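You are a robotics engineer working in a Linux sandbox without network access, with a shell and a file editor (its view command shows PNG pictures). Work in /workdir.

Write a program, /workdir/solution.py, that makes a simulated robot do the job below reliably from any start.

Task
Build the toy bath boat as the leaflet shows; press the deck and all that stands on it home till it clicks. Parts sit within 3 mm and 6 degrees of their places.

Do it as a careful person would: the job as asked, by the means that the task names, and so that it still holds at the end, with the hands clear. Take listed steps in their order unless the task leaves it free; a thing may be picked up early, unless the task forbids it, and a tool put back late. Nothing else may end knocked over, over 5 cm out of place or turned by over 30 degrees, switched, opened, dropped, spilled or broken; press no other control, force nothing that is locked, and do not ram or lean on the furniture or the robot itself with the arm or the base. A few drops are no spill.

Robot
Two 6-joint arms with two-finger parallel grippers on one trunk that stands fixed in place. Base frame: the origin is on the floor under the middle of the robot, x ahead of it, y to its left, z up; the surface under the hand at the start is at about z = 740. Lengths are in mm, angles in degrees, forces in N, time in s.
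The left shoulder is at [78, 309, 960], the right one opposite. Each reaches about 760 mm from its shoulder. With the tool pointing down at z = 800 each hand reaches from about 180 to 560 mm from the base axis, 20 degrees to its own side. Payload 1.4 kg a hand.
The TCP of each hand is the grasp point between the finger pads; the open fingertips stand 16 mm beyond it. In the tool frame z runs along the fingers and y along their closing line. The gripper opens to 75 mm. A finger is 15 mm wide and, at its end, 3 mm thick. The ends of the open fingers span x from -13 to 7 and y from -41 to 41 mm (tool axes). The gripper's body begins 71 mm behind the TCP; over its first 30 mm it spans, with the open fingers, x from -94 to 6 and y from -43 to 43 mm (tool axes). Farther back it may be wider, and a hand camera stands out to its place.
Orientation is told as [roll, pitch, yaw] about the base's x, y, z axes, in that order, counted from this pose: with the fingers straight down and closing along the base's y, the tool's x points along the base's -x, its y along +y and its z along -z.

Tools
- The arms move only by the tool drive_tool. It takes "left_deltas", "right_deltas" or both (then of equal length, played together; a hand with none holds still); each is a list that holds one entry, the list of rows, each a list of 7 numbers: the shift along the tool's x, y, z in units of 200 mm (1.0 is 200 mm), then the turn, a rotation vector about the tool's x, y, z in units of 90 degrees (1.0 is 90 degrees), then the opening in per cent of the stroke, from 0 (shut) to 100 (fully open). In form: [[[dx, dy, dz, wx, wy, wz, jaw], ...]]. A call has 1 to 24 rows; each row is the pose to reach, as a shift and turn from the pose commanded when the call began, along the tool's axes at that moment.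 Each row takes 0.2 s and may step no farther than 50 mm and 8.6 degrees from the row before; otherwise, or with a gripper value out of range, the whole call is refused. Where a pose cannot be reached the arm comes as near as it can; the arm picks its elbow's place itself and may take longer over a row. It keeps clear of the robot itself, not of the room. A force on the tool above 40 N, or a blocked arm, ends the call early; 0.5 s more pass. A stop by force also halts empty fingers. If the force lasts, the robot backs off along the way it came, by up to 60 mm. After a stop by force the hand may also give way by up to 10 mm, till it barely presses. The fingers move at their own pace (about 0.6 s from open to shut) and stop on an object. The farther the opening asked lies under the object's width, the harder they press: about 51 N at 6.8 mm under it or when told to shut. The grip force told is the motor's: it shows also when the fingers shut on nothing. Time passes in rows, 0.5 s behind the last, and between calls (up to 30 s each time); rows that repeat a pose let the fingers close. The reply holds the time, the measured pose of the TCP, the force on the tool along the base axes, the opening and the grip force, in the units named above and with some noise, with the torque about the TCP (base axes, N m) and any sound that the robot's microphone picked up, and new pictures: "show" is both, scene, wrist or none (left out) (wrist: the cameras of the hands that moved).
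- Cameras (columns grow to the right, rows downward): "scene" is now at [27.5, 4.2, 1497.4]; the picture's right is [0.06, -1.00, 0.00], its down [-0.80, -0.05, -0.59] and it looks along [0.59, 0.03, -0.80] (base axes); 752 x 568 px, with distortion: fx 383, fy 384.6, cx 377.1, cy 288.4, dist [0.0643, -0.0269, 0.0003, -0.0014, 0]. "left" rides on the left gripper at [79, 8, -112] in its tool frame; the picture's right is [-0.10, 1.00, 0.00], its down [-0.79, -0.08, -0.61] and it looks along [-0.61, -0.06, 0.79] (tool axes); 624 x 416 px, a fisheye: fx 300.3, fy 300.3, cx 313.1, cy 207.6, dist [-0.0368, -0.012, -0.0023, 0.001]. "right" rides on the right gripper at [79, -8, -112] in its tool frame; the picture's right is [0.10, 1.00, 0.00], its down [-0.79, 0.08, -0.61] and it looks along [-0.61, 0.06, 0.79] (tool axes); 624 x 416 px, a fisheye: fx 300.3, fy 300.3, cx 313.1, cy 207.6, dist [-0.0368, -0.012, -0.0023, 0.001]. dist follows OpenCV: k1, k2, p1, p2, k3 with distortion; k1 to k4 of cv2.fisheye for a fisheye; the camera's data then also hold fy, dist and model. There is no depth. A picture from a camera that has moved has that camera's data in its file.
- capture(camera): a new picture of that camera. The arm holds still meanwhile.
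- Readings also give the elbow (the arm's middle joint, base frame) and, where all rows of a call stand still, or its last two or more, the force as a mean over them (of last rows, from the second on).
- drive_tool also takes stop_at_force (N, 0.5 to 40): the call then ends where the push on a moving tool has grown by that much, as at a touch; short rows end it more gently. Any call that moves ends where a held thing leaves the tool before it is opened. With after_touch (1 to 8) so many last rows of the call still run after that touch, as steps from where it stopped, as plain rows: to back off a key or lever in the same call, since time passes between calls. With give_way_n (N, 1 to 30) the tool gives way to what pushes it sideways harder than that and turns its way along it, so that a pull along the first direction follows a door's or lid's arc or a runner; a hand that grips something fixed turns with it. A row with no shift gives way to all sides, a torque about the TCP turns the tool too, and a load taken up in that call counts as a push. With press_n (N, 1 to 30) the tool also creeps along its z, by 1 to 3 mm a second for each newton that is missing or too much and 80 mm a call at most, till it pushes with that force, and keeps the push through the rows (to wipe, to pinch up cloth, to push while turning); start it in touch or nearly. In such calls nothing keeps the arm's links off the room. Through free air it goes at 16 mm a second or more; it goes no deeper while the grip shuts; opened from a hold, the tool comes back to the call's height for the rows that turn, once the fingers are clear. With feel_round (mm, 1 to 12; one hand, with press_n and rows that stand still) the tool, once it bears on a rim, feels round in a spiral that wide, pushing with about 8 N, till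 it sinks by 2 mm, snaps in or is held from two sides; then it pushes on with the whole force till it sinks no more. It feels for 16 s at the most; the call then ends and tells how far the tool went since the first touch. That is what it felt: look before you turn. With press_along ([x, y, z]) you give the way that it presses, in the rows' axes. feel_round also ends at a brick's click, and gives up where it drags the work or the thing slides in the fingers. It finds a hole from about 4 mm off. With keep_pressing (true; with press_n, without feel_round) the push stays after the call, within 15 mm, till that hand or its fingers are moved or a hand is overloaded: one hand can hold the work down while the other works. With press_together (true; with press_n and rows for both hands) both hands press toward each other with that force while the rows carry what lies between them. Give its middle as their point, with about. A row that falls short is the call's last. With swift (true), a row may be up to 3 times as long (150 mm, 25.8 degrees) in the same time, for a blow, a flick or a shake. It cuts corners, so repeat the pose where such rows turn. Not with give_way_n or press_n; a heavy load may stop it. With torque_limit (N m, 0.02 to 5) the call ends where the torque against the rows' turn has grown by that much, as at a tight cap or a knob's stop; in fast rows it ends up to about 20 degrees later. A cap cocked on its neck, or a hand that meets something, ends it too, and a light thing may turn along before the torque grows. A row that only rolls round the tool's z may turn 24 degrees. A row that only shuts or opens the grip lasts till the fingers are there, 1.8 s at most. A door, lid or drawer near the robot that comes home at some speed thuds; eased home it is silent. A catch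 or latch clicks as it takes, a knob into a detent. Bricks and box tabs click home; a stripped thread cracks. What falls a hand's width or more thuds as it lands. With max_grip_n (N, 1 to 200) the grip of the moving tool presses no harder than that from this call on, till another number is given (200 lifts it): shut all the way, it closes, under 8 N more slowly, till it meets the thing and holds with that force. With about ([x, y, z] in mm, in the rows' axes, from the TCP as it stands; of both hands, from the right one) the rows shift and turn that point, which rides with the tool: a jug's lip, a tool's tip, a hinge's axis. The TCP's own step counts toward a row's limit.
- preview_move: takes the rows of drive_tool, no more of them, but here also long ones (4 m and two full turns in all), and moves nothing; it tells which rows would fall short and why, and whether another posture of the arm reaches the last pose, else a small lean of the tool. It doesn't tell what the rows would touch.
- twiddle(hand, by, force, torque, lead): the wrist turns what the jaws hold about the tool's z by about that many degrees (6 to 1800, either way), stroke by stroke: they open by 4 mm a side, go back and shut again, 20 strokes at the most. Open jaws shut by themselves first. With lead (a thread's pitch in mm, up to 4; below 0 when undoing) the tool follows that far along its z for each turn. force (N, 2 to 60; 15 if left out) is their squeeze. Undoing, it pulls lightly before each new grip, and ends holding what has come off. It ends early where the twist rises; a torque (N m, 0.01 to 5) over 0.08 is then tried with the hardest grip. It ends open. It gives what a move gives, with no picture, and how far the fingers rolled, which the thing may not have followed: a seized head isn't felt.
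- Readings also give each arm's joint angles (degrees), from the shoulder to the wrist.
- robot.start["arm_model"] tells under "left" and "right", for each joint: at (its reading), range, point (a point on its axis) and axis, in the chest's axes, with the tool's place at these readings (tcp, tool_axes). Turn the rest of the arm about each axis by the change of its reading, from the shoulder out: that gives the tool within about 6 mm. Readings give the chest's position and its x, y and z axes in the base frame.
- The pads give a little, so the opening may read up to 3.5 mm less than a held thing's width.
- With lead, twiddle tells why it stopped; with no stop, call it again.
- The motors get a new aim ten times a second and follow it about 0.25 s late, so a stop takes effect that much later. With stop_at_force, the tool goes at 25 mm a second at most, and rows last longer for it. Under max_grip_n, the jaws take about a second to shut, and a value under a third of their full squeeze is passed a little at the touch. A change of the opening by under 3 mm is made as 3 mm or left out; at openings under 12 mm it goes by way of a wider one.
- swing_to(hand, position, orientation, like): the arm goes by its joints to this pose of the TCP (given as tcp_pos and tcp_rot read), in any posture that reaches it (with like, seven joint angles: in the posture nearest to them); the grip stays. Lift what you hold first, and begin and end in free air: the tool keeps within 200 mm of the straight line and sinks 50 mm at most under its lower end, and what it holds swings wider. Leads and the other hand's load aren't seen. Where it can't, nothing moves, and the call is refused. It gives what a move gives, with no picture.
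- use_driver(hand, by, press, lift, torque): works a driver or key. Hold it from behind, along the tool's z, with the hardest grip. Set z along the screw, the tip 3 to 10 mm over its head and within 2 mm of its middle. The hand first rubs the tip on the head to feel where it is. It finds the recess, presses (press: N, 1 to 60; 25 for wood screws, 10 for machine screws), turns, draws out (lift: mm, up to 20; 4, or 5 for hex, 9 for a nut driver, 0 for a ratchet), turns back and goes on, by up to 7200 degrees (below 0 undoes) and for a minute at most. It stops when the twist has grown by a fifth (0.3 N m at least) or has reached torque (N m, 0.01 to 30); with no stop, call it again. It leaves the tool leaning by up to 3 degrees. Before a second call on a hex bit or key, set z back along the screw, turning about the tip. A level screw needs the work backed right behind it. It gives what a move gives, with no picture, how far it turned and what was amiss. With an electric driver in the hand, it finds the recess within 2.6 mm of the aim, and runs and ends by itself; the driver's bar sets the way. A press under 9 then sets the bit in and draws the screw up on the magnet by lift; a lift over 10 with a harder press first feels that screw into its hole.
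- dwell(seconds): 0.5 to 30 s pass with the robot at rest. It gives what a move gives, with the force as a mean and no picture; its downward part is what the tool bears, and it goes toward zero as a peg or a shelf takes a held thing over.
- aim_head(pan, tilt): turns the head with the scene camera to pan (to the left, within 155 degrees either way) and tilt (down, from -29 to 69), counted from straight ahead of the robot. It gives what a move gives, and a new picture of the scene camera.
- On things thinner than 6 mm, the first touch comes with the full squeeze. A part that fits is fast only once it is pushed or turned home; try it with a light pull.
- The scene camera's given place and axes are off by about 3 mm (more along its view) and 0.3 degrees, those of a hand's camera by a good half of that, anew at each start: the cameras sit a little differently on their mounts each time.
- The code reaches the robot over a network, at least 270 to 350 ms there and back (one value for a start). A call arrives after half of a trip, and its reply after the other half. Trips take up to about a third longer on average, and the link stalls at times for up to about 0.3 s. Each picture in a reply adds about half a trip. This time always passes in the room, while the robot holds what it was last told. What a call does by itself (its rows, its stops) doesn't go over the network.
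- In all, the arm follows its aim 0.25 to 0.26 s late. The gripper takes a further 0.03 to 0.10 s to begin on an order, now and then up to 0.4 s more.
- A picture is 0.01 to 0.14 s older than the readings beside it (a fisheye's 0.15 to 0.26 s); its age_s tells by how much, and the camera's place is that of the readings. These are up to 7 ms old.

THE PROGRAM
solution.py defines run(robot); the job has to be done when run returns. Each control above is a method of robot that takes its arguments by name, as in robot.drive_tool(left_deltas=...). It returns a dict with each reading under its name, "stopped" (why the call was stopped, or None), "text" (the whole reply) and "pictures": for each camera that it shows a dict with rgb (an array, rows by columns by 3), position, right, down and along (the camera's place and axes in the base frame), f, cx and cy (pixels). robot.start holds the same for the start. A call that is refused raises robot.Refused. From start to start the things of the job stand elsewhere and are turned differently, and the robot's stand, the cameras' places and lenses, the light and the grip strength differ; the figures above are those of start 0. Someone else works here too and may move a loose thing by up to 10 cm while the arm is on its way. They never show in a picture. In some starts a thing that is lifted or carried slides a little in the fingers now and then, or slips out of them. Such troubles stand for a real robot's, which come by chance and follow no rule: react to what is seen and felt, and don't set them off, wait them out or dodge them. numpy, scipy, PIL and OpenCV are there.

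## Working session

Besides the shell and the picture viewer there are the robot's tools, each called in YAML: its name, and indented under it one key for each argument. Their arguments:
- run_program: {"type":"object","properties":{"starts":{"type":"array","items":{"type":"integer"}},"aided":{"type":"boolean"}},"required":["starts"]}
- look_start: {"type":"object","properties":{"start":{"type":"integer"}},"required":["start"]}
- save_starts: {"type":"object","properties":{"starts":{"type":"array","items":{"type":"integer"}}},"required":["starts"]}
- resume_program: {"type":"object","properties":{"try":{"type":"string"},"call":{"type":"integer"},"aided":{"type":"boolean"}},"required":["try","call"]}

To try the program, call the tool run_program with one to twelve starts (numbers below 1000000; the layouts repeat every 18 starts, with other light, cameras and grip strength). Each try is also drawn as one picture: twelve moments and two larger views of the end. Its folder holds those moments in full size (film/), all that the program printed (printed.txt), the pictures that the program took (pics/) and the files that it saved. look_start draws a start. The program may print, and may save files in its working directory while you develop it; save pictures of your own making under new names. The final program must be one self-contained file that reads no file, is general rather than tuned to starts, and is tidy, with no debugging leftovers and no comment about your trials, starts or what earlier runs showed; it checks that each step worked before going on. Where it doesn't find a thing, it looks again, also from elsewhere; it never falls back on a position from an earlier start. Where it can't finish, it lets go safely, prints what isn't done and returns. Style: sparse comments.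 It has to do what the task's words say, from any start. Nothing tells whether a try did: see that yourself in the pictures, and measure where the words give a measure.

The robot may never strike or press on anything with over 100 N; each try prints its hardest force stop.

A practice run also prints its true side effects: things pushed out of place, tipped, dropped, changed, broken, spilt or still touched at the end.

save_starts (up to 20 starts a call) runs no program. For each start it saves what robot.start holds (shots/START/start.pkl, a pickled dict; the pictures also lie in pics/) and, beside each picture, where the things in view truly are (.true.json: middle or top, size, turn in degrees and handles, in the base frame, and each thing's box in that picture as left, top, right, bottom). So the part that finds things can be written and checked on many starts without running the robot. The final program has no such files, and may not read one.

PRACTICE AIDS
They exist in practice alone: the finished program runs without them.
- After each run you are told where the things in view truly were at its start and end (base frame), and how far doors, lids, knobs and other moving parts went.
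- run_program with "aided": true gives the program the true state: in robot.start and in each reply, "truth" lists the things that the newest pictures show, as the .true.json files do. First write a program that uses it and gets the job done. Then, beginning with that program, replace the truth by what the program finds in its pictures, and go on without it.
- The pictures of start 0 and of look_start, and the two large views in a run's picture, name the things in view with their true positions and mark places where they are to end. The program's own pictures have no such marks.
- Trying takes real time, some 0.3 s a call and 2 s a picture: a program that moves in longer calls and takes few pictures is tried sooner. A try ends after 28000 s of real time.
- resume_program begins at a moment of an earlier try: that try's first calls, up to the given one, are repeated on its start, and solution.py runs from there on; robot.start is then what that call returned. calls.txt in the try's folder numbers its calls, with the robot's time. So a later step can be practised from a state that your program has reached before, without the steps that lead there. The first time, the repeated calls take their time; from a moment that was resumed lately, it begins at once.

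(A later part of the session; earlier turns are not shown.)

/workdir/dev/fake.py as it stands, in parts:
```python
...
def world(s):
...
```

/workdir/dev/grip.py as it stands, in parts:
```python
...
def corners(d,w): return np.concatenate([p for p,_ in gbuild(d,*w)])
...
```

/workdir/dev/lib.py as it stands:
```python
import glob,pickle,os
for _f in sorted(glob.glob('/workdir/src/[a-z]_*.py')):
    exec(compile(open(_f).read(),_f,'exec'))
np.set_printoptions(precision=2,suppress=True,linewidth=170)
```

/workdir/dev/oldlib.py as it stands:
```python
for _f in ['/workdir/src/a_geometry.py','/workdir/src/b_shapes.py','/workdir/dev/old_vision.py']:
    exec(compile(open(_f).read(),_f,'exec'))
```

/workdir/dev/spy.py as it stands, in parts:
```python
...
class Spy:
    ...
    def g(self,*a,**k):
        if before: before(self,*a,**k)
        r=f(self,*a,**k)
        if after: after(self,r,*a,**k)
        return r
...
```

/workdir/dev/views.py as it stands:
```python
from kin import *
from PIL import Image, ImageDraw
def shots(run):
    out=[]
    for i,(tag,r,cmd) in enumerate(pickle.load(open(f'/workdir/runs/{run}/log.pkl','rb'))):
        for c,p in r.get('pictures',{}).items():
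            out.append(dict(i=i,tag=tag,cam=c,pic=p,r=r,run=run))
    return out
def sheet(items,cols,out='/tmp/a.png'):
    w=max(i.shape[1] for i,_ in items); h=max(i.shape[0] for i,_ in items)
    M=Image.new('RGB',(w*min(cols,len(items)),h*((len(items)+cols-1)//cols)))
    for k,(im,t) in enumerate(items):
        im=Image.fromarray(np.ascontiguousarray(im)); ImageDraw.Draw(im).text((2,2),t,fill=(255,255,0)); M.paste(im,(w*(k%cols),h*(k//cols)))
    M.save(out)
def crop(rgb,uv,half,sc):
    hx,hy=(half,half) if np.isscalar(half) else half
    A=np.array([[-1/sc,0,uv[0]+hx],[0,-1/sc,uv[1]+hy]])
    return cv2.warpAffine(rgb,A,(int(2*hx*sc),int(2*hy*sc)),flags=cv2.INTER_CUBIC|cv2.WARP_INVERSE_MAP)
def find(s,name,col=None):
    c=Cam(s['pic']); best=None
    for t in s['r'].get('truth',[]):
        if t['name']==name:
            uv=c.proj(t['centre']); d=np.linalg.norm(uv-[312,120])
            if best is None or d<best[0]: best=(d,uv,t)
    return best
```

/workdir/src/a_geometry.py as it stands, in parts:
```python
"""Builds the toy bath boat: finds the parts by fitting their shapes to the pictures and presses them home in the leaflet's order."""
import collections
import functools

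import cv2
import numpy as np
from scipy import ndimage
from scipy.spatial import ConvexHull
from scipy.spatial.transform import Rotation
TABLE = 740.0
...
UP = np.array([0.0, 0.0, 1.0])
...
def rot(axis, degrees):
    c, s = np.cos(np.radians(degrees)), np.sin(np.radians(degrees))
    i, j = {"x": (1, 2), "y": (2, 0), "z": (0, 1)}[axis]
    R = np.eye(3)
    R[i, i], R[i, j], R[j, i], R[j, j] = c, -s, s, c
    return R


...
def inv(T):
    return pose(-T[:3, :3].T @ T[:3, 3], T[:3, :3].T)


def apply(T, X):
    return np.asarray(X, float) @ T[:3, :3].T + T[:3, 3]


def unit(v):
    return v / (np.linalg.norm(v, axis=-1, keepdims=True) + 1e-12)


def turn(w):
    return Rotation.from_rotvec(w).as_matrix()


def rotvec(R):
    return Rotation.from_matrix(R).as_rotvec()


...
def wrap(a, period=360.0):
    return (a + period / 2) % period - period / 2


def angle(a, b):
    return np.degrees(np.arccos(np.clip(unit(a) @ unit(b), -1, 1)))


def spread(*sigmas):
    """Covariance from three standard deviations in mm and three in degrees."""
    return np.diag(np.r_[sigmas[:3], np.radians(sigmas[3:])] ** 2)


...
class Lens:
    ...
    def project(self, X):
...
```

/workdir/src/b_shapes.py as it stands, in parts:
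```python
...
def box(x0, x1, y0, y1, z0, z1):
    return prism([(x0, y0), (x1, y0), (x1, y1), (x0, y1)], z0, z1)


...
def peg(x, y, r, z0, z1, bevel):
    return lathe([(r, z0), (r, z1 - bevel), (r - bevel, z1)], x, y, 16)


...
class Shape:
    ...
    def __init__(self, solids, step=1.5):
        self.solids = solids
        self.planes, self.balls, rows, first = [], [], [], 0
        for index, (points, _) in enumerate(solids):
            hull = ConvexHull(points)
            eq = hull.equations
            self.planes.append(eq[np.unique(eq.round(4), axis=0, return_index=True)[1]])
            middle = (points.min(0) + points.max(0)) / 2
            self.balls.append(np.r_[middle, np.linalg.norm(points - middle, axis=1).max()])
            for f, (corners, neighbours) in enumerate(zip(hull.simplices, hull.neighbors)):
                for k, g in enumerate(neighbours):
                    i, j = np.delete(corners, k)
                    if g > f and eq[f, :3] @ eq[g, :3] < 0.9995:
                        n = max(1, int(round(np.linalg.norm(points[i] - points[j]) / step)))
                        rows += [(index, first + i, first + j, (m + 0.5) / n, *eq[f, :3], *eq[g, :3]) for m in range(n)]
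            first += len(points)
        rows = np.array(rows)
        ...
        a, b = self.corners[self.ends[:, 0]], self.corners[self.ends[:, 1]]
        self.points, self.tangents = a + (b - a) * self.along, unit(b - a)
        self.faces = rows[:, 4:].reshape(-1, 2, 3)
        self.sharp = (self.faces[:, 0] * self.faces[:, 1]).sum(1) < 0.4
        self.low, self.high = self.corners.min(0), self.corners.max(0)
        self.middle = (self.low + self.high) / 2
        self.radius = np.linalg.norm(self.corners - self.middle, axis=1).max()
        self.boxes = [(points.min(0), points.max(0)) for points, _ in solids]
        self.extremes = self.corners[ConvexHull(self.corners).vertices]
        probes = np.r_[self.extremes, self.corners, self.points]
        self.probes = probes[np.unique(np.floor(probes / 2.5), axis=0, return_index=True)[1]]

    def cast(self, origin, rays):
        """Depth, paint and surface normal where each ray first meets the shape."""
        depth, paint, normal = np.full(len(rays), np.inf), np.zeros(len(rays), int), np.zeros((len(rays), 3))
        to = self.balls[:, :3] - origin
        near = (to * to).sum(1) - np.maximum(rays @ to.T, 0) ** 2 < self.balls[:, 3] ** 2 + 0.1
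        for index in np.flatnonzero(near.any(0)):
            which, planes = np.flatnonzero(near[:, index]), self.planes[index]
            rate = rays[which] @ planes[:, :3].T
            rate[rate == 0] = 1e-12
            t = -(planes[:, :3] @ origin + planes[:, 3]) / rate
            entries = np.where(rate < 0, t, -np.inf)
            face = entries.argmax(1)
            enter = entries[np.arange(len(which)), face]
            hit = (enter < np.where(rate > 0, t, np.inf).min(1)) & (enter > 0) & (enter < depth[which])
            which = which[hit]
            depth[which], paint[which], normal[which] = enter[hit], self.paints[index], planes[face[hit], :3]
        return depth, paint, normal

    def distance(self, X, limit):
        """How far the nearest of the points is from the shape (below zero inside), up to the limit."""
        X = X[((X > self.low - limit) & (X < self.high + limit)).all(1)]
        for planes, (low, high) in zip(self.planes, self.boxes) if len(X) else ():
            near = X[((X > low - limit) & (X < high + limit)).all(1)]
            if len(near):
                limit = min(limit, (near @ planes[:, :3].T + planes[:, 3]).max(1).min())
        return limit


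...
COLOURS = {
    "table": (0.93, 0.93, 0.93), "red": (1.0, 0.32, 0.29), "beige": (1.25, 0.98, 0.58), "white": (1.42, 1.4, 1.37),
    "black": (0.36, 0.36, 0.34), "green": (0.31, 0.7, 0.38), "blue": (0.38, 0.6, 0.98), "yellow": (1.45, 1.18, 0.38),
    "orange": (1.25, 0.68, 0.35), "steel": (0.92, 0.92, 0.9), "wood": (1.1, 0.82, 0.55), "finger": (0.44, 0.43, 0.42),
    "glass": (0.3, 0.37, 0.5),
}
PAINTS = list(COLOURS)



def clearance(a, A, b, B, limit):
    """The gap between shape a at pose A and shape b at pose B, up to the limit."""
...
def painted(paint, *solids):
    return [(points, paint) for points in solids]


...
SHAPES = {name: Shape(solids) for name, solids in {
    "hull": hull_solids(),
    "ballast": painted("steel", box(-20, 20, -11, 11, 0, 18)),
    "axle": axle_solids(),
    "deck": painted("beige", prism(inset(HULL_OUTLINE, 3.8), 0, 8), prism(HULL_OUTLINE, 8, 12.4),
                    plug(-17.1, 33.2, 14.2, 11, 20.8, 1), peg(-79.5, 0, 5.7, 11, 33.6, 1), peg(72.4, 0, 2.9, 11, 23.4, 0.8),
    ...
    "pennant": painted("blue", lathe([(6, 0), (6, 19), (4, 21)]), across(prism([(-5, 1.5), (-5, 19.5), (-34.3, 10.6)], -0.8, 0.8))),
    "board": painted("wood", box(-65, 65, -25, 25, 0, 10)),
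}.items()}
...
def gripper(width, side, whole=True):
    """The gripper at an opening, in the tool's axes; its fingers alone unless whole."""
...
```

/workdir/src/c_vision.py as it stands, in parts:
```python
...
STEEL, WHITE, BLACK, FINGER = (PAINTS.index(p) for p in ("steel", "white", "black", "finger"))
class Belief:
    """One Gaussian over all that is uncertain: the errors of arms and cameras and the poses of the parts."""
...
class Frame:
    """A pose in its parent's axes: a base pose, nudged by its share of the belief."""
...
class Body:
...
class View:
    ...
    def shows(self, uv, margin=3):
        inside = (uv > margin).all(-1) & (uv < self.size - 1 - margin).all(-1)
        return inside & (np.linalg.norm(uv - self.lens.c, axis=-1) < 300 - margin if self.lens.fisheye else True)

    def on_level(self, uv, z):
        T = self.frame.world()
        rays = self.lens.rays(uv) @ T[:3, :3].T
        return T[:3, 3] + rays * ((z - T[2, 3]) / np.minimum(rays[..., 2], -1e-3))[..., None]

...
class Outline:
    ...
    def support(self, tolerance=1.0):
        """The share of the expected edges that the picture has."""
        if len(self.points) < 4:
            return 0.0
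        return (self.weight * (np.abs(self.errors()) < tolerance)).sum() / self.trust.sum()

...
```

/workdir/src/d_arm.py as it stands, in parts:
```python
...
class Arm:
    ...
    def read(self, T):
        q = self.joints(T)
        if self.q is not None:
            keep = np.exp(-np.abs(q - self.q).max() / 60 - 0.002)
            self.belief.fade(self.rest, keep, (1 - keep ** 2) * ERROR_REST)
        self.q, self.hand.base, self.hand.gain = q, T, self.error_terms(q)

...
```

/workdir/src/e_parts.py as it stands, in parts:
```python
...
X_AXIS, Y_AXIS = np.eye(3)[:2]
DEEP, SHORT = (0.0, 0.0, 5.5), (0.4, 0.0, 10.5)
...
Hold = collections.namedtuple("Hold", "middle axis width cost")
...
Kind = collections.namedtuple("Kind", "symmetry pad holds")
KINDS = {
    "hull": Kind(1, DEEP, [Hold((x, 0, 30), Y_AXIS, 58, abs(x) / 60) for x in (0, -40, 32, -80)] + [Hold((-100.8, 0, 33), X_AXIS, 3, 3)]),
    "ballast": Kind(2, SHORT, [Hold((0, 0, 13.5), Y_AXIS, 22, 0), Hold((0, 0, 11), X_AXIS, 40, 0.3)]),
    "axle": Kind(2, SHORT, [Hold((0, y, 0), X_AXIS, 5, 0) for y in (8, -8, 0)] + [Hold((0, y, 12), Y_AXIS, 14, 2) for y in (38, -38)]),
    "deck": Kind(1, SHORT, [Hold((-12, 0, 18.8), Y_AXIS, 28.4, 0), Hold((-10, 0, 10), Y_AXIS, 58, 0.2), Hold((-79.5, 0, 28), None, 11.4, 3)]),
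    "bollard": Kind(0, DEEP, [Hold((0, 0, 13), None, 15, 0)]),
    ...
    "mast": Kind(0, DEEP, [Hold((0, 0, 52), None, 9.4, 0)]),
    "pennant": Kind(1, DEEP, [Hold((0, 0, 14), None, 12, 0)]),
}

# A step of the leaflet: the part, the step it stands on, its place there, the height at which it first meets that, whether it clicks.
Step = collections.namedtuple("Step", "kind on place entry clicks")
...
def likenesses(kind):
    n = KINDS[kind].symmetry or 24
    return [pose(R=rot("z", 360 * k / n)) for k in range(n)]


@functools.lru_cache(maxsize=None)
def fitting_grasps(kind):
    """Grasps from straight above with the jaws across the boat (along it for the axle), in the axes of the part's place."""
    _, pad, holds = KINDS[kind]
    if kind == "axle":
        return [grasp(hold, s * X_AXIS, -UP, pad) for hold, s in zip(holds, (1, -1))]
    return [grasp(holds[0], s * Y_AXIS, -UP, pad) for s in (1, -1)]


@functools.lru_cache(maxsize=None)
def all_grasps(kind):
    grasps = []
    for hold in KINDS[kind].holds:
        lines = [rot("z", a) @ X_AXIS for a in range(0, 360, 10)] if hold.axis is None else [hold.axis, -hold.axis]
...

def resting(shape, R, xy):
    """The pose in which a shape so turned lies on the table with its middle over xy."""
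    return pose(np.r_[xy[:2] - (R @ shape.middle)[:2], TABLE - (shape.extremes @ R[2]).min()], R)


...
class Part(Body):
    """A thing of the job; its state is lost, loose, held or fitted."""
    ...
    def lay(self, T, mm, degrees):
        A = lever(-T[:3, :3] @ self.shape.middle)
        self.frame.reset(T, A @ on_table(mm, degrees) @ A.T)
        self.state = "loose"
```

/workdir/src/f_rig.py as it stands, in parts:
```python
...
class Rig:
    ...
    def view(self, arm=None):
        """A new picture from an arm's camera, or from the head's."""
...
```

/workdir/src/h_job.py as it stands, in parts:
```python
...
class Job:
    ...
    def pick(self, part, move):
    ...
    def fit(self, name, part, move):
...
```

View /workdir/runs/011_start4/film.png

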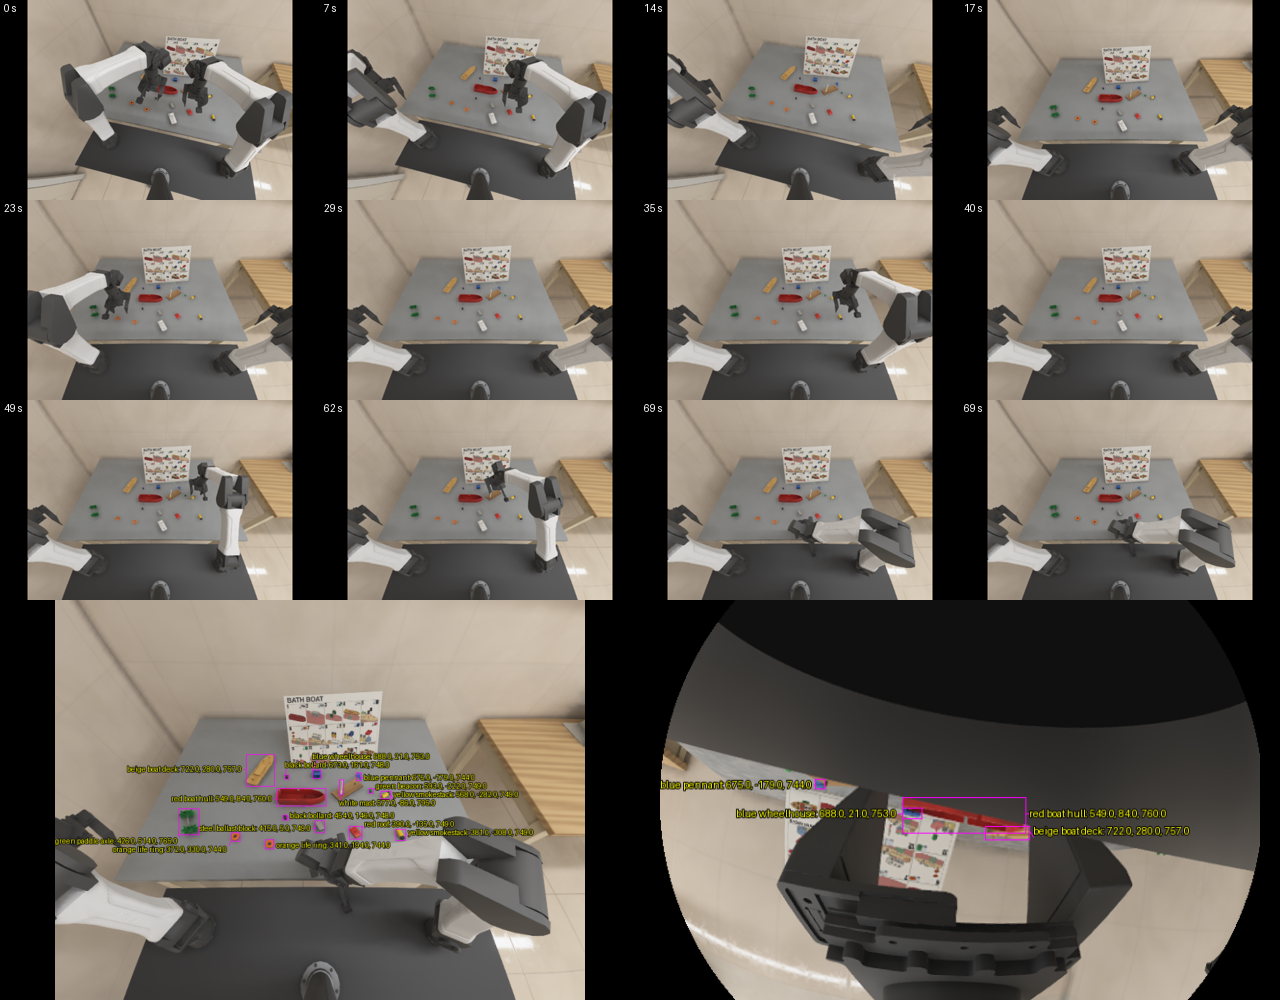

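```bash
cd /workdir/dev && cat > data.py <<'E'
from lib import *
import glob,json
from views import sheet,crop
NAMES={'red boat hull':'hull','beige boat deck':'deck','white cabin':'cabin','blue wheelhouse':'wheelhouse','red roof':'roof','black bollard':'bollard','yellow smokestack':'stack','white mast':'mast','blue pennant':'pennant','orange life ring':'ring','green beacon':'beacon','steel ballast block':'ballast','green paddle axle':'axle'}
def load(pat='01[12]_*'):
    out=[]
    for f in sorted(glob.glob(f'/workdir/runs/{pat}/views.pkl')):
        for d in pickle.load(open(f,'rb')): d['start']=int(f.split('start')[1].split('/')[0]); out.append(d)
    return out
def view_of(d):
    return View(d['pic'],Frame(d['eye']),[Body(gripper(round(2*w)/2,s),Frame(T)) for T,w,s in d['hands']])
E
cat > t9.py <<'E'
from data import *
D=[d for d in load() if d['tag']=='scene']
for d in D:
    v=view_of(d); g=v.image.mean(2)
    for u in (300,376,450):
        col=g[:,u]; k=567
        k=530
        while col[k]<0.6: k-=1
        print(d['start'],u,k,v.on_level(np.array([u,k+.5]),893.),end=' | ')
    print()
sheet([(d['pic']['rgb'],str(d['start'])) for d in D[:4]],2)
E
python t9.py
```

```text
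0 300 441 [154.43 111.72 893.  ] | 0 376 441 [154.03  -0.76 893.  ] | 0 450 525 [ 51.16 -98.98 893.  ] | 
1 300 426 [154.35 126.29 893.  ] | 1 376 426 [153.36   0.26 893.  ] | 1 450 527 [  19.8  -105.41  893.  ] | 
2 300 410 [153.65 141.4  893.  ] | 2 376 530 [-18.03  -1.11 893.  ] | 2 450 530 [ -17.73 -114.72  893.  ] | 
3 300 428 [154.61 126.33 893.  ] | 3 376 429 [152.81   1.64 893.  ] | 3 450 530 [  21.74 -103.56  893.  ] | 
5 300 439 [155.65 114.27 893.  ] | 5 376 439 [154.66   0.48 893.  ] | 5 450 439 [ 154.57 -110.54  893.  ] | 
6 300 438 [153.64 118.49 893.  ] | 6 376 437 [154.22   1.17 893.  ] | 6 450 530 [ 37.52 -99.3  893.  ] | 
7 300 419 [154.09 133.75 893.  ] | 7 376 419 [153.71   0.83 893.  ] | 7 450 527 [   6.65 -109.39  893.  ] | 
8 300 420 [154.4  131.66 893.  ] | 8 376 420 [154.47  -0.33 893.  ] | 8 450 530 [   6.03 -110.11  893.  ] | 
```

View /tmp/a.png

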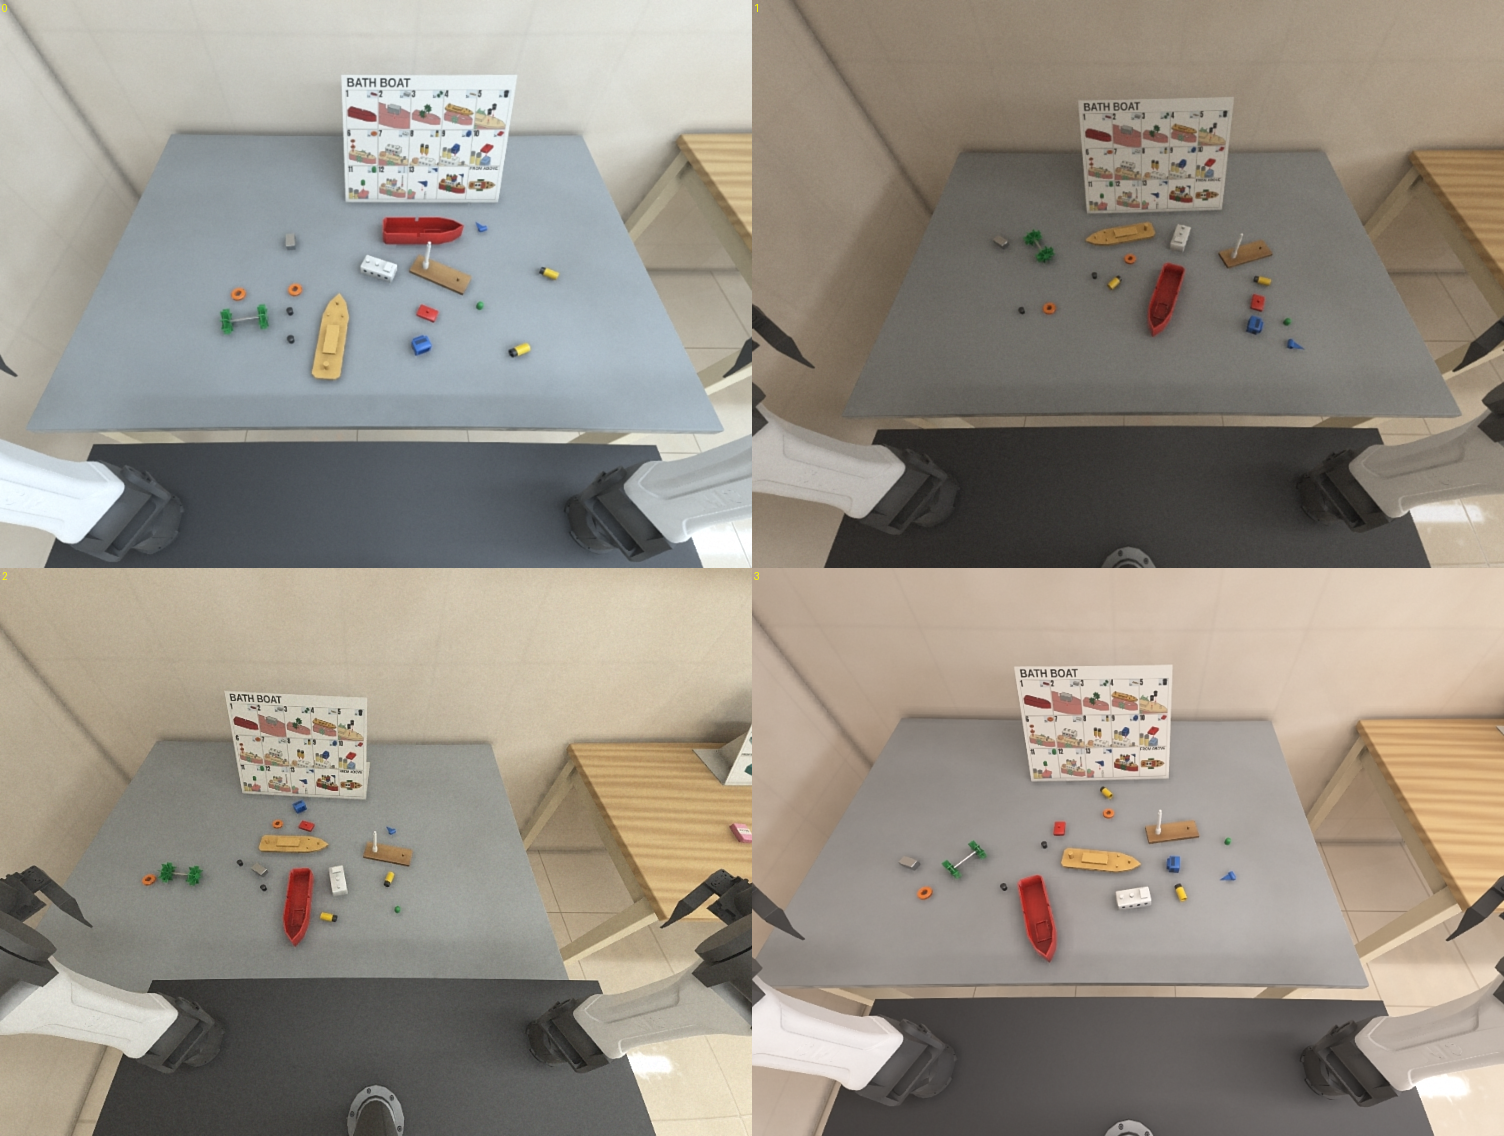

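```bash
cd /workdir/dev && cat > t10.py <<'E'
from data import *
import sys
D=load(); it=[]
for tag in sys.argv[3:]:
  for d in [d for d in D if d['tag']==tag][:int(sys.argv[2])]:
    v=view_of(d); t=min([t for t in d['truth'] if NAMES.get(t['name'])==tag],key=lambda t:np.linalg.norm(v.project(np.array(t['centre']))-[312,130]))
    h=int(sys.argv[1]); it.append((crop(d['pic']['rgb'],v.project(np.array(t['centre'])),h,230/2/h),f"{d['start']} {t['yaw']}"))
sheet(it,8)
E
python t10.py 45 16 pennant; cp /tmp/a.png /tmp/b.png; python t10.py 75 8 cabin ballast mast
```

```text
(no output)
```

View /tmp/b.png

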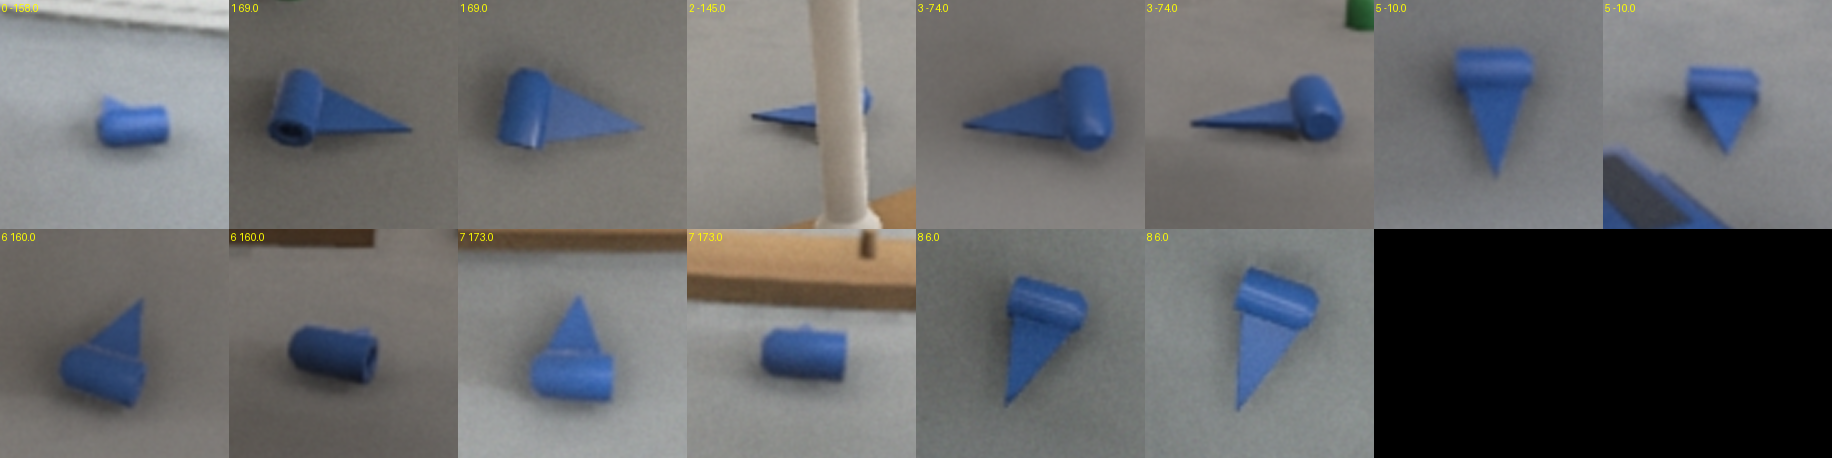

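View /tmp/a.png

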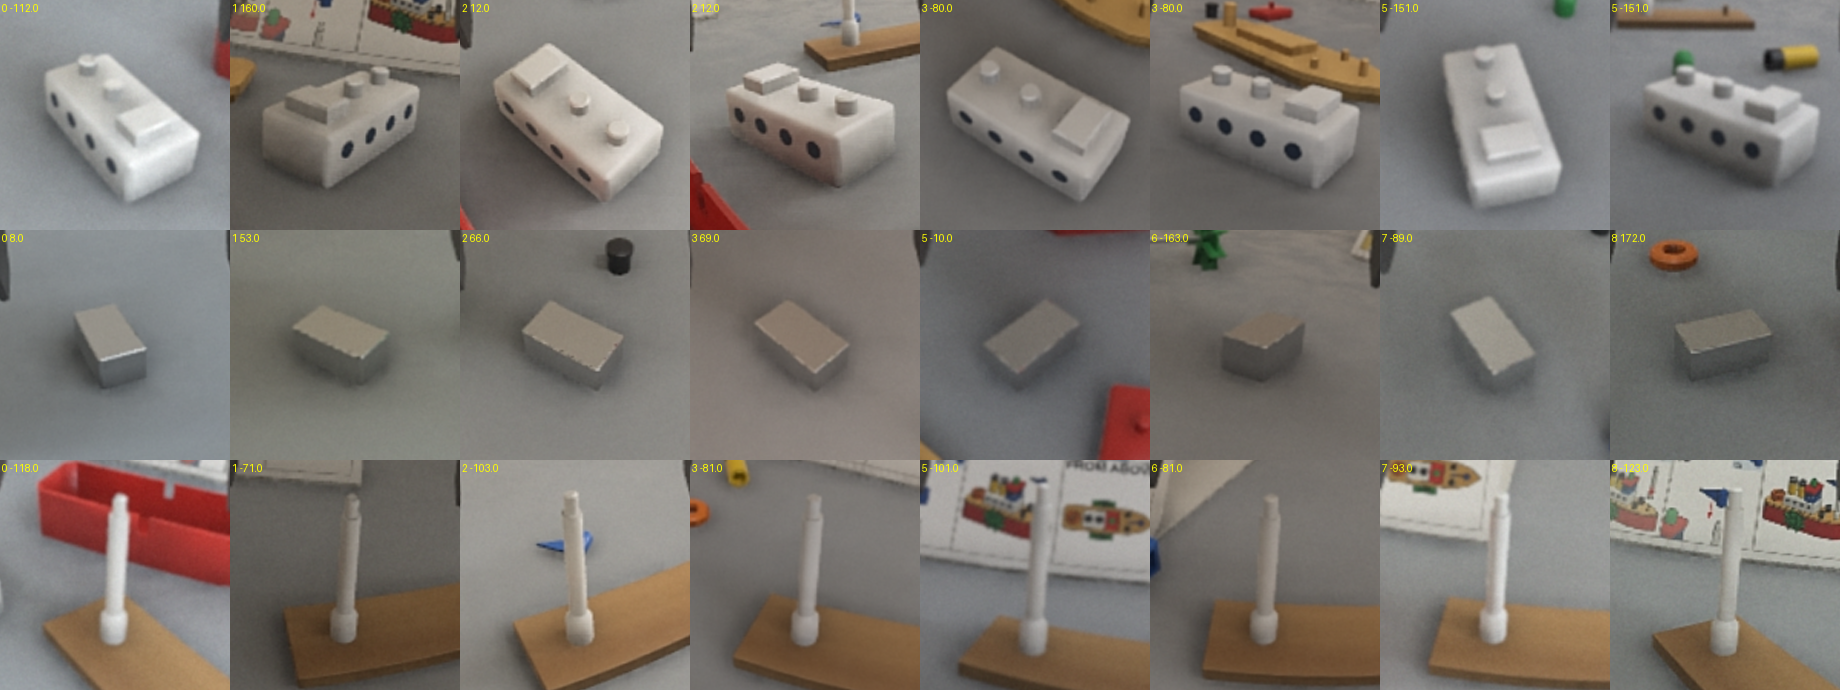

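```bash
cd /workdir
git mv 2>/dev/null; mv src/h_job.py src/i_job.py; mv src/g_plan.py src/h_plan.py; mv src/f_rig.py src/g_rig.py
python - <<'E'
p='/workdir/src/a_geometry.py'; s=open(p).read()
s=s.replace("import collections\n","import collections\nimport copy\n").replace("from scipy import ndimage\n","")
s=s.replace('''def spread(*sigmas):''','''def aligning(a, b):
    """The shortest turn that takes direction a to direction b."""
    axis = np.cross(a, b)
    return turn(unit(axis if np.linalg.norm(axis) > 1e-6 else np.cross(a, [0.6, 0.8, 0.01])) * np.radians(angle(a, b)))


def ramp(x, zero, one):
    return np.clip((x - zero) / (one - zero), 0, 1)


def spread(*sigmas):''')
open(p,'w').write(s)
p='/workdir/src/b_shapes.py'; s=open(p).read()
s=s.replace("self.planes, self.balls, rows, first = [], [], [], 0","self.planes, self.balls, volumes, rows, first = [], [], [], [], 0")
s=s.replace("            middle = (points.min(0) + points.max(0)) / 2\n","            volumes.append(hull.volume)\n            middle = (points.min(0) + points.max(0)) / 2\n")
s=s.replace('''        self.extremes = self.corners[ConvexHull(self.corners).vertices]
''','''        self.centre = np.average(self.balls[:, :3], 0, volumes)
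        wrapping = ConvexHull(self.corners)
        self.extremes, self.facets, self.area = self.corners[wrapping.vertices], wrapping.equations, wrapping.area / 4
''')
s=s.replace('''        to = self.balls[:, :3] - origin
        near = (to * to).sum(1) - np.maximum(rays @ to.T, 0) ** 2 < self.balls[:, 3] ** 2 + 0.1
        for index in np.flatnonzero(near.any(0)):
            which, planes = np.flatnonzero(near[:, index]), self.planes[index]
''','''        to = self.middle - origin
        toward = np.flatnonzero(to @ to - np.maximum(rays @ to, 0) ** 2 < self.radius ** 2 + 0.1)
        to = self.balls[:, :3] - origin
        near = (to * to).sum(1) - np.maximum(rays[toward] @ to.T, 0) ** 2 < self.balls[:, 3] ** 2 + 0.1
        for index in np.flatnonzero(near.any(0)):
            which, planes = toward[near[:, index]], self.planes[index]
''')
s=s.replace('''    def distance(self, X, limit):''','''    def toppled(self, R):
        """How the shape comes to rest when it is set down so turned."""
        down, heights = -R[2], -(self.facets[:, :3] @ self.centre + self.facets[:, 3])
        for _ in range(12):
            down = self.facets[(self.facets[:, :3] @ down / heights).argmax(), :3]
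        return aligning(R @ down, -UP) @ R

    def distance(self, X, limit):''')
s=s.replace('PAINTS = list(COLOURS)\n\n\n\n','PAINTS = list(COLOURS)\n\n\n')
s=s.replace('"board": painted("wood", box(-65, 65, -25, 25, 0, 10)),','"board": painted("wood", box(-65, 65, -25, 25, 0, 10), *[peg(x, 0, 2.9, 9, 20, 0.8) for x in (-40, 40)]),')
open(p,'w').write(s)
p='/workdir/src/e_parts.py'; s=open(p).read()
s=s.replace('''    "pennant": Kind(1, DEEP, [Hold((0, 0, 14), None, 12, 0)]),
''','''    "pennant": Kind(1, DEEP, [Hold((0, 0, 14), None, 12, 0)]),
    "board": Kind(2, None, []),
''')
s=s.replace('''def resting(shape, R, xy):''','''@functools.lru_cache(maxsize=None)
def rests(kind):
    """The ways in which a part can lie on the table, upright first."""
    found = []
    for down in [-UP] + [s * axis for axis in (X_AXIS, Y_AXIS) for s in (-1, 1)] + [UP]:
        R = SHAPES[kind].toppled(aligning(down, -UP))
        alike = [T[:3, :3] @ R[2] * s for T in likenesses(kind) for s in ((1, -1) if kind in REVERSIBLE else (1,))]
        if all(angle(up, other[2]) > 25 for up in alike for other in found):
            found.append(R)
    return found


def resting(shape, R, xy):''')
s=s.replace('''# A step of the leaflet''','''REVERSIBLE = ("ballast", "axle", "ring")

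# A step of the leaflet''')
open(p,'w').write(s)
E
cat > src/f_find.py <<'E'


# ---------------------------------------------------------------- finding parts

Sighting = collections.namedtuple("Sighting", "score T")
OPPONENTS = np.array([[1, -1, 0] / np.sqrt(2), [1, 1, -2] / np.sqrt(6)], np.float32).T


def hue_and_saturation(rgb):
    c = rgb @ OPPONENTS
    return np.degrees(np.arctan2(c[..., 1], c[..., 0])), np.linalg.norm(c, axis=-1) / (rgb.mean(-1) + 0.1)


def grid(centre, stride, half):
    steps = np.arange(-half, half + 1) * stride
    return (np.stack(np.meshgrid(steps, steps), -1) + centre).astype(np.float32)


class Finder:
    """Finds parts in what the known ones leave unexplained of a picture: first by their colours, then by their edges."""

    def __init__(self, view, known):
        self.view, self.known = copy.copy(view), list(known)
        self.view.frame = Frame(view.frame.world())
        uv = np.stack(np.meshgrid(np.arange(0, view.size[0], 2), np.arange(0, view.size[1], 2)), -1).reshape(-1, 2) + 0.5
        X = view.on_level(uv, TABLE)

        def full(mask, grow):
            mask = cv2.resize(mask.reshape(view.size[1] // 2, -1).astype(np.uint8), tuple(view.size), interpolation=cv2.INTER_NEAREST)
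            return cv2.dilate(mask, np.ones((2 * grow + 1,) * 2, np.uint8)) > 0

        hidden = full(np.isfinite(view.cast(view.blockers, uv)[0]) | ~view.shows(uv), 4)
        self.free = ~hidden & ~full(np.isfinite(view.cast(self.known, uv)[0]), 2 if view.lens.fisheye else 1)
        self.table = full((X[:, 0] > 190) & (np.hypot(X[:, 0] - 60, np.abs(X[:, 1]) - 300) < 830) & (np.abs(X[:, 1]) < 760), 0)
        self.maps = self._likeness(view.image / self._bare_table())

    def _bare_table(self):
        """The picture as it would be with nothing on the table: its light, shade and tint."""
        image, good = self.view.image[::4, ::4], (self.free & self.table)[::4, ::4]
        bare = np.ones_like(image)
        for blur, tolerance in ((25, 0.45), (14, 0.25), (8, 0.14)):
            relative = image / bare
            weight = (good & (np.abs(relative.mean(-1) - 1) < tolerance) & (hue_and_saturation(relative)[1] < 0.13)).astype(np.float32)
            total = cv2.GaussianBlur(image * weight[..., None], (0, 0), blur) + 0.02 * bare
            bare = total / (cv2.GaussianBlur(weight, (0, 0), blur)[..., None] + 0.02)
        return cv2.resize(bare, tuple(self.view.size))

    def _likeness(self, relative):
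        """For each paint, on faces that look up and on those that don't, from -1 to 1 how much each pixel is like it."""
        hue, saturation = hue_and_saturation(relative)
        light, grey = relative.mean(-1), ramp(saturation, 0.3, 0.16)
        bright, dark = grey * ramp(light, 1.03, 1.2), ramp(light, 0.8, 0.52)
        maps = {}
        for paint, colour in COLOURS.items():
            own_hue, own_saturation = hue_and_saturation(np.array(colour))
            maps[paint] = [ramp(saturation / (own_saturation + 1e-6), 0.15, 0.6) * ramp(np.abs(wrap(hue - own_hue)), 24, 12)] * 2
        maps["table"] = [grey * ramp(light, 0.4, 0.55) * ramp(light, 1.3, 1.15)] * 2
        maps["white"] = [bright, (bright + grey * ramp(light, 0.5, 0.7)) / 2]
        maps["steel"] = [0.65 * grey * ramp(light, 0.75, 0.95), grey * ramp(light, 0.95, 0.75) * ramp(light, 0.3, 0.45)]
        maps["black"], maps["glass"] = [grey * dark] * 2, [0.5 + dark / 2] * 2
        return [((2 * m - 1) * self.free).astype(np.float32) for paint in PAINTS for m in maps[paint]]

    def _scale(self, X):
        return self.view.lens.f[0] / np.linalg.norm(X - self.view.frame.base[:3, 3]) * (1 if self.view.lens.fisheye else 1.1)

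    def _marks(self, kind):
        """The map that tells best where a part is."""
        paint = SHAPES[kind].paints[np.argmax(SHAPES[kind].balls[:, 3] * (SHAPES[kind].paints != STEEL))]
        return self.maps[2 * paint + (paint == STEEL)]

    def seeds(self, kind):
        """The middles of the patches that have a part's colour and about its size."""
        marks = ((self._marks(kind) > 0.1) & self.table).astype(np.uint8)
        _, _, stats, centres = cv2.connectedComponentsWithStats(marks)
        seeds = []
        for area, centre in zip(stats[1:, 4], centres[1:]):
            share = area / self._scale(self.view.on_level(centre, TABLE + 10)) ** 2 / SHAPES[kind].area
            if 0.07 < share < 3 and area > 5:
                seeds.append((abs(np.log(share / 0.7)), centre))
        return [centre for _, centre in sorted(seeds, key=lambda seed: seed[0])]

    def _render(self, shape, T, rays):
        """Which of the maps each ray should agree with; -1 beside the shape."""
        eye = inv(T) @ self.view.frame.base
        depth, paint, normal = shape.cast(eye[:3, 3], rays.reshape(-1, 3) @ eye[:3, :3].T)
        return np.where(np.isfinite(depth), 2 * paint + (normal @ T[2, :3] < 0.6), -1).reshape(rays.shape[:2])

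    def _slide(self, shape, turns, centre, cells, play):
        """For each way of lying, the place near a pixel where the shape covers most of its colours."""
        radius = shape.radius * self._scale(self.view.on_level(centre, TABLE + 10))
        stride = max(radius / cells, 0.8)
        half, play = int(1.3 * radius / stride) + 1, int(play * radius / stride) + 2
        rays, window = self.view.lens.rays(grid(centre, stride, half)), grid(centre, stride, half + play)
        maps = functools.lru_cache(None)(lambda k: cv2.remap(cv2.blur(self.maps[k], (int(stride) // 2 * 2 + 1,) * 2), window, None, cv2.INTER_LINEAR))
        results = []
        for R in turns:
            level = apply(resting(shape, R, np.zeros(2)), shape.middle)[2]
            template = self._render(shape, resting(shape, R, self.view.on_level(centre, level)), rays)
            total = sum(cv2.matchTemplate(maps(k), (template == k).astype(np.float32), cv2.TM_CCORR) for k in np.unique(template) if k >= 0)
            if np.ndim(total):
                v, u = np.unravel_index(total.argmax(), total.shape)
                at = centre + (np.array([u, v]) - play) * stride
                results.append(Sighting(total.max() * stride ** 2, resting(shape, R, self.view.on_level(at, level))))
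        return sorted(results, key=lambda sighting: -sighting.score)

    def rate(self, shape, T, support):
        """How well a shape at T explains the picture: by its edges, its colours and the bare table round it."""
        middle = apply(T, shape.middle)
        scale = self._scale(middle)
        stride = max(shape.radius * scale / 35, 0.8)
        uv = grid(self.view.project(middle), stride, int((1.3 * shape.radius * scale + 6) / stride))
        template = self._render(shape, T, self.view.lens.rays(uv))

        def sample(image):
            return cv2.remap(image.astype(np.float32), uv, None, cv2.INTER_LINEAR)

        free, inside = sample(self.free) > 0.9, template >= 0
        distance = cv2.distanceTransform((~inside).astype(np.uint8), cv2.DIST_L2, 3) * stride
        rim = (distance > 1.5) & (distance < 3.5 + stride + scale) & free
        if (inside & free).sum() <= 0.3 * inside.sum() or not rim.any():
            return 0.0
        fill = sum(sample(self.maps[k])[(template == k) & free].sum() for k in np.unique(template) if k >= 0) / (inside & free).sum()
        bare = sample(self.maps[0])[rim].mean()
        self.terms = support, fill, bare
        return support * ramp(fill, -0.4, 0.6) * ramp(bare, -0.4, 0.8)

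    def refine(self, kind, T):
        probe = Part(kind, Belief())
        probe.lay(T, 4, 8)
        outlines, _ = probe.frame.belief.fit([(self.view, probe)], self.known, (4, 2.5, 2) if self.view.lens.fisheye else (2, 1.5))
        return Sighting(self.rate(probe.shape, probe.T, outlines[0].support(0.7)), probe.T)

    def identify(self, kind, centre, ways):
        """The poses that a part near a pixel may have, the best first."""
        shape, turns = SHAPES[kind], []
        for R in ways:
            period = 360 // KINDS[kind].symmetry if KINDS[kind].symmetry and R[2, 2] > 0.99 else 1 if abs(R[2, 2]) > 0.99 and not KINDS[kind].symmetry else 360
            turns += [rot("z", a) @ R for a in range(0, period, 10)]
        rough, chosen = self._slide(shape, turns, centre, 13, 0.9), []
        for score, T in rough:
            if len(chosen) < 5 and score > 0.75 * rough[0].score and all(apart(kind, T, other) > 25 for other in chosen):
                chosen.append(T)
        sightings = []
        for T in chosen:
            for spin in ((-8, -4, 0, 4, 8), (-2, -1, 0, 1, 2)) if len(turns) > 1 else ((0,),):
                closer = self._slide(shape, [rot("z", a) @ T[:3, :3] for a in spin], self.view.project(apply(T, shape.middle)), 28, 0.2)
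                T = closer[0].T if closer else T
            sightings.append(self.refine(kind, T))
        return sorted(sightings, key=lambda sighting: -sighting.score)
E
python - <<'E'
p='/workdir/src/e_parts.py'; s=open(p).read()
s=s.replace('''@functools.lru_cache(maxsize=None)
def fitting_grasps''','''def apart(kind, A, B):
    """By how many degrees two poses of a part differ in looks."""
    R = A[:3, :3].T @ B[:3, :3]
    if not KINDS[kind].symmetry:
        return angle(R[2], UP)
    return min(np.degrees(np.linalg.norm(rotvec(R @ alike[:3, :3]))) for alike in likenesses(kind))


@functools.lru_cache(maxsize=None)
def fitting_grasps''')
open(p,'w').write(s)
E
cd dev && cat > t11.py <<'E'
from data import *
for k in KINDS: print(k,SHAPES[k].centre,[(-R[2]).round(2).tolist() for R in rests(k)])
E
python t11.py
```

```text
hull [-3.02  0.   12.7 ] [[0.0, 0.0, -1.0], [-1.0, -0.0, 0.0], [0.0, 1.0, -0.0], [-0.0, -1.0, 0.0], [-0.0, -0.0, 1.0]]
ballast [0. 0. 9.] [[0.0, 0.0, -1.0], [-1.0, -0.0, 0.0], [-0.0, -1.0, 0.0]]
axle [0. 0. 0.] [[0.0, 0.0, -1.0], [-1.0, -0.0, 0.0], [-0.0, -1.0, 0.0]]
deck [-3.44 -0.    8.03] [[0.0, 0.0, -1.0], [-1.0, -0.0, 0.0], [0.0, 1.0, -0.0], [-0.0, -1.0, 0.0], [0.07, 0.01, 1.0]]
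bollard [0.   0.   8.53] [[0.0, 0.0, -1.0], [-0.99, -0.13, -0.1], [-0.0, -0.0, 1.0]]
ring [-0.  -0.   4.5] [[0.0, 0.0, -1.0], [-0.99, -0.16, 0.0]]
cabin [ 0.59  0.   14.94] [[0.0, 0.0, -1.0], [-1.0, -0.0, 0.0], [1.0, -0.0, -0.0], [-0.0, -1.0, 0.0], [-0.0, 1.0, -0.0], [0.01, -0.0, 1.0]]
stack [ 0.  0. 20.] [[0.0, 0.0, -1.0], [-0.99, -0.13, 0.0], [-0.0, -0.0, 1.0]]
wheelhouse [ 0.54  0.   15.  ] [[0.0, 0.0, -1.0], [-1.0, -0.0, 0.0], [1.0, -0.0, -0.0], [-0.0, -1.0, 0.0], [-0.0, 1.0, -0.0], [-0.0, -0.0, 1.0]]
roof [0.   0.   5.36] [[0.0, 0.0, -1.0], [-1.0, -0.0, 0.0], [-0.0, -1.0, 0.0], [-0.0, -0.0, 1.0]]
beacon [0.   0.   8.94] [[0.0, 0.0, -1.0], [-0.99, -0.13, 0.0], [-0.0, -0.0, 1.0]]
mast [ 0.   0.  32.9] [[0.0, 0.0, -1.0], [-0.99, -0.13, 0.04], [-0.0, -0.0, 1.0]]
pennant [-3.07  0.   10.5 ] [[0.0, 0.0, -1.0], [0.99, -0.13, 0.0], [-0.15, -0.99, 0.0], [-0.15, 0.99, 0.0], [-0.0, -0.0, 1.0]]
board [0.   0.   5.08] [[0.0, 0.0, -1.0], [-1.0, -0.0, 0.0], [-0.0, -1.0, 0.0], [-0.0, -0.0, 1.0]]
```

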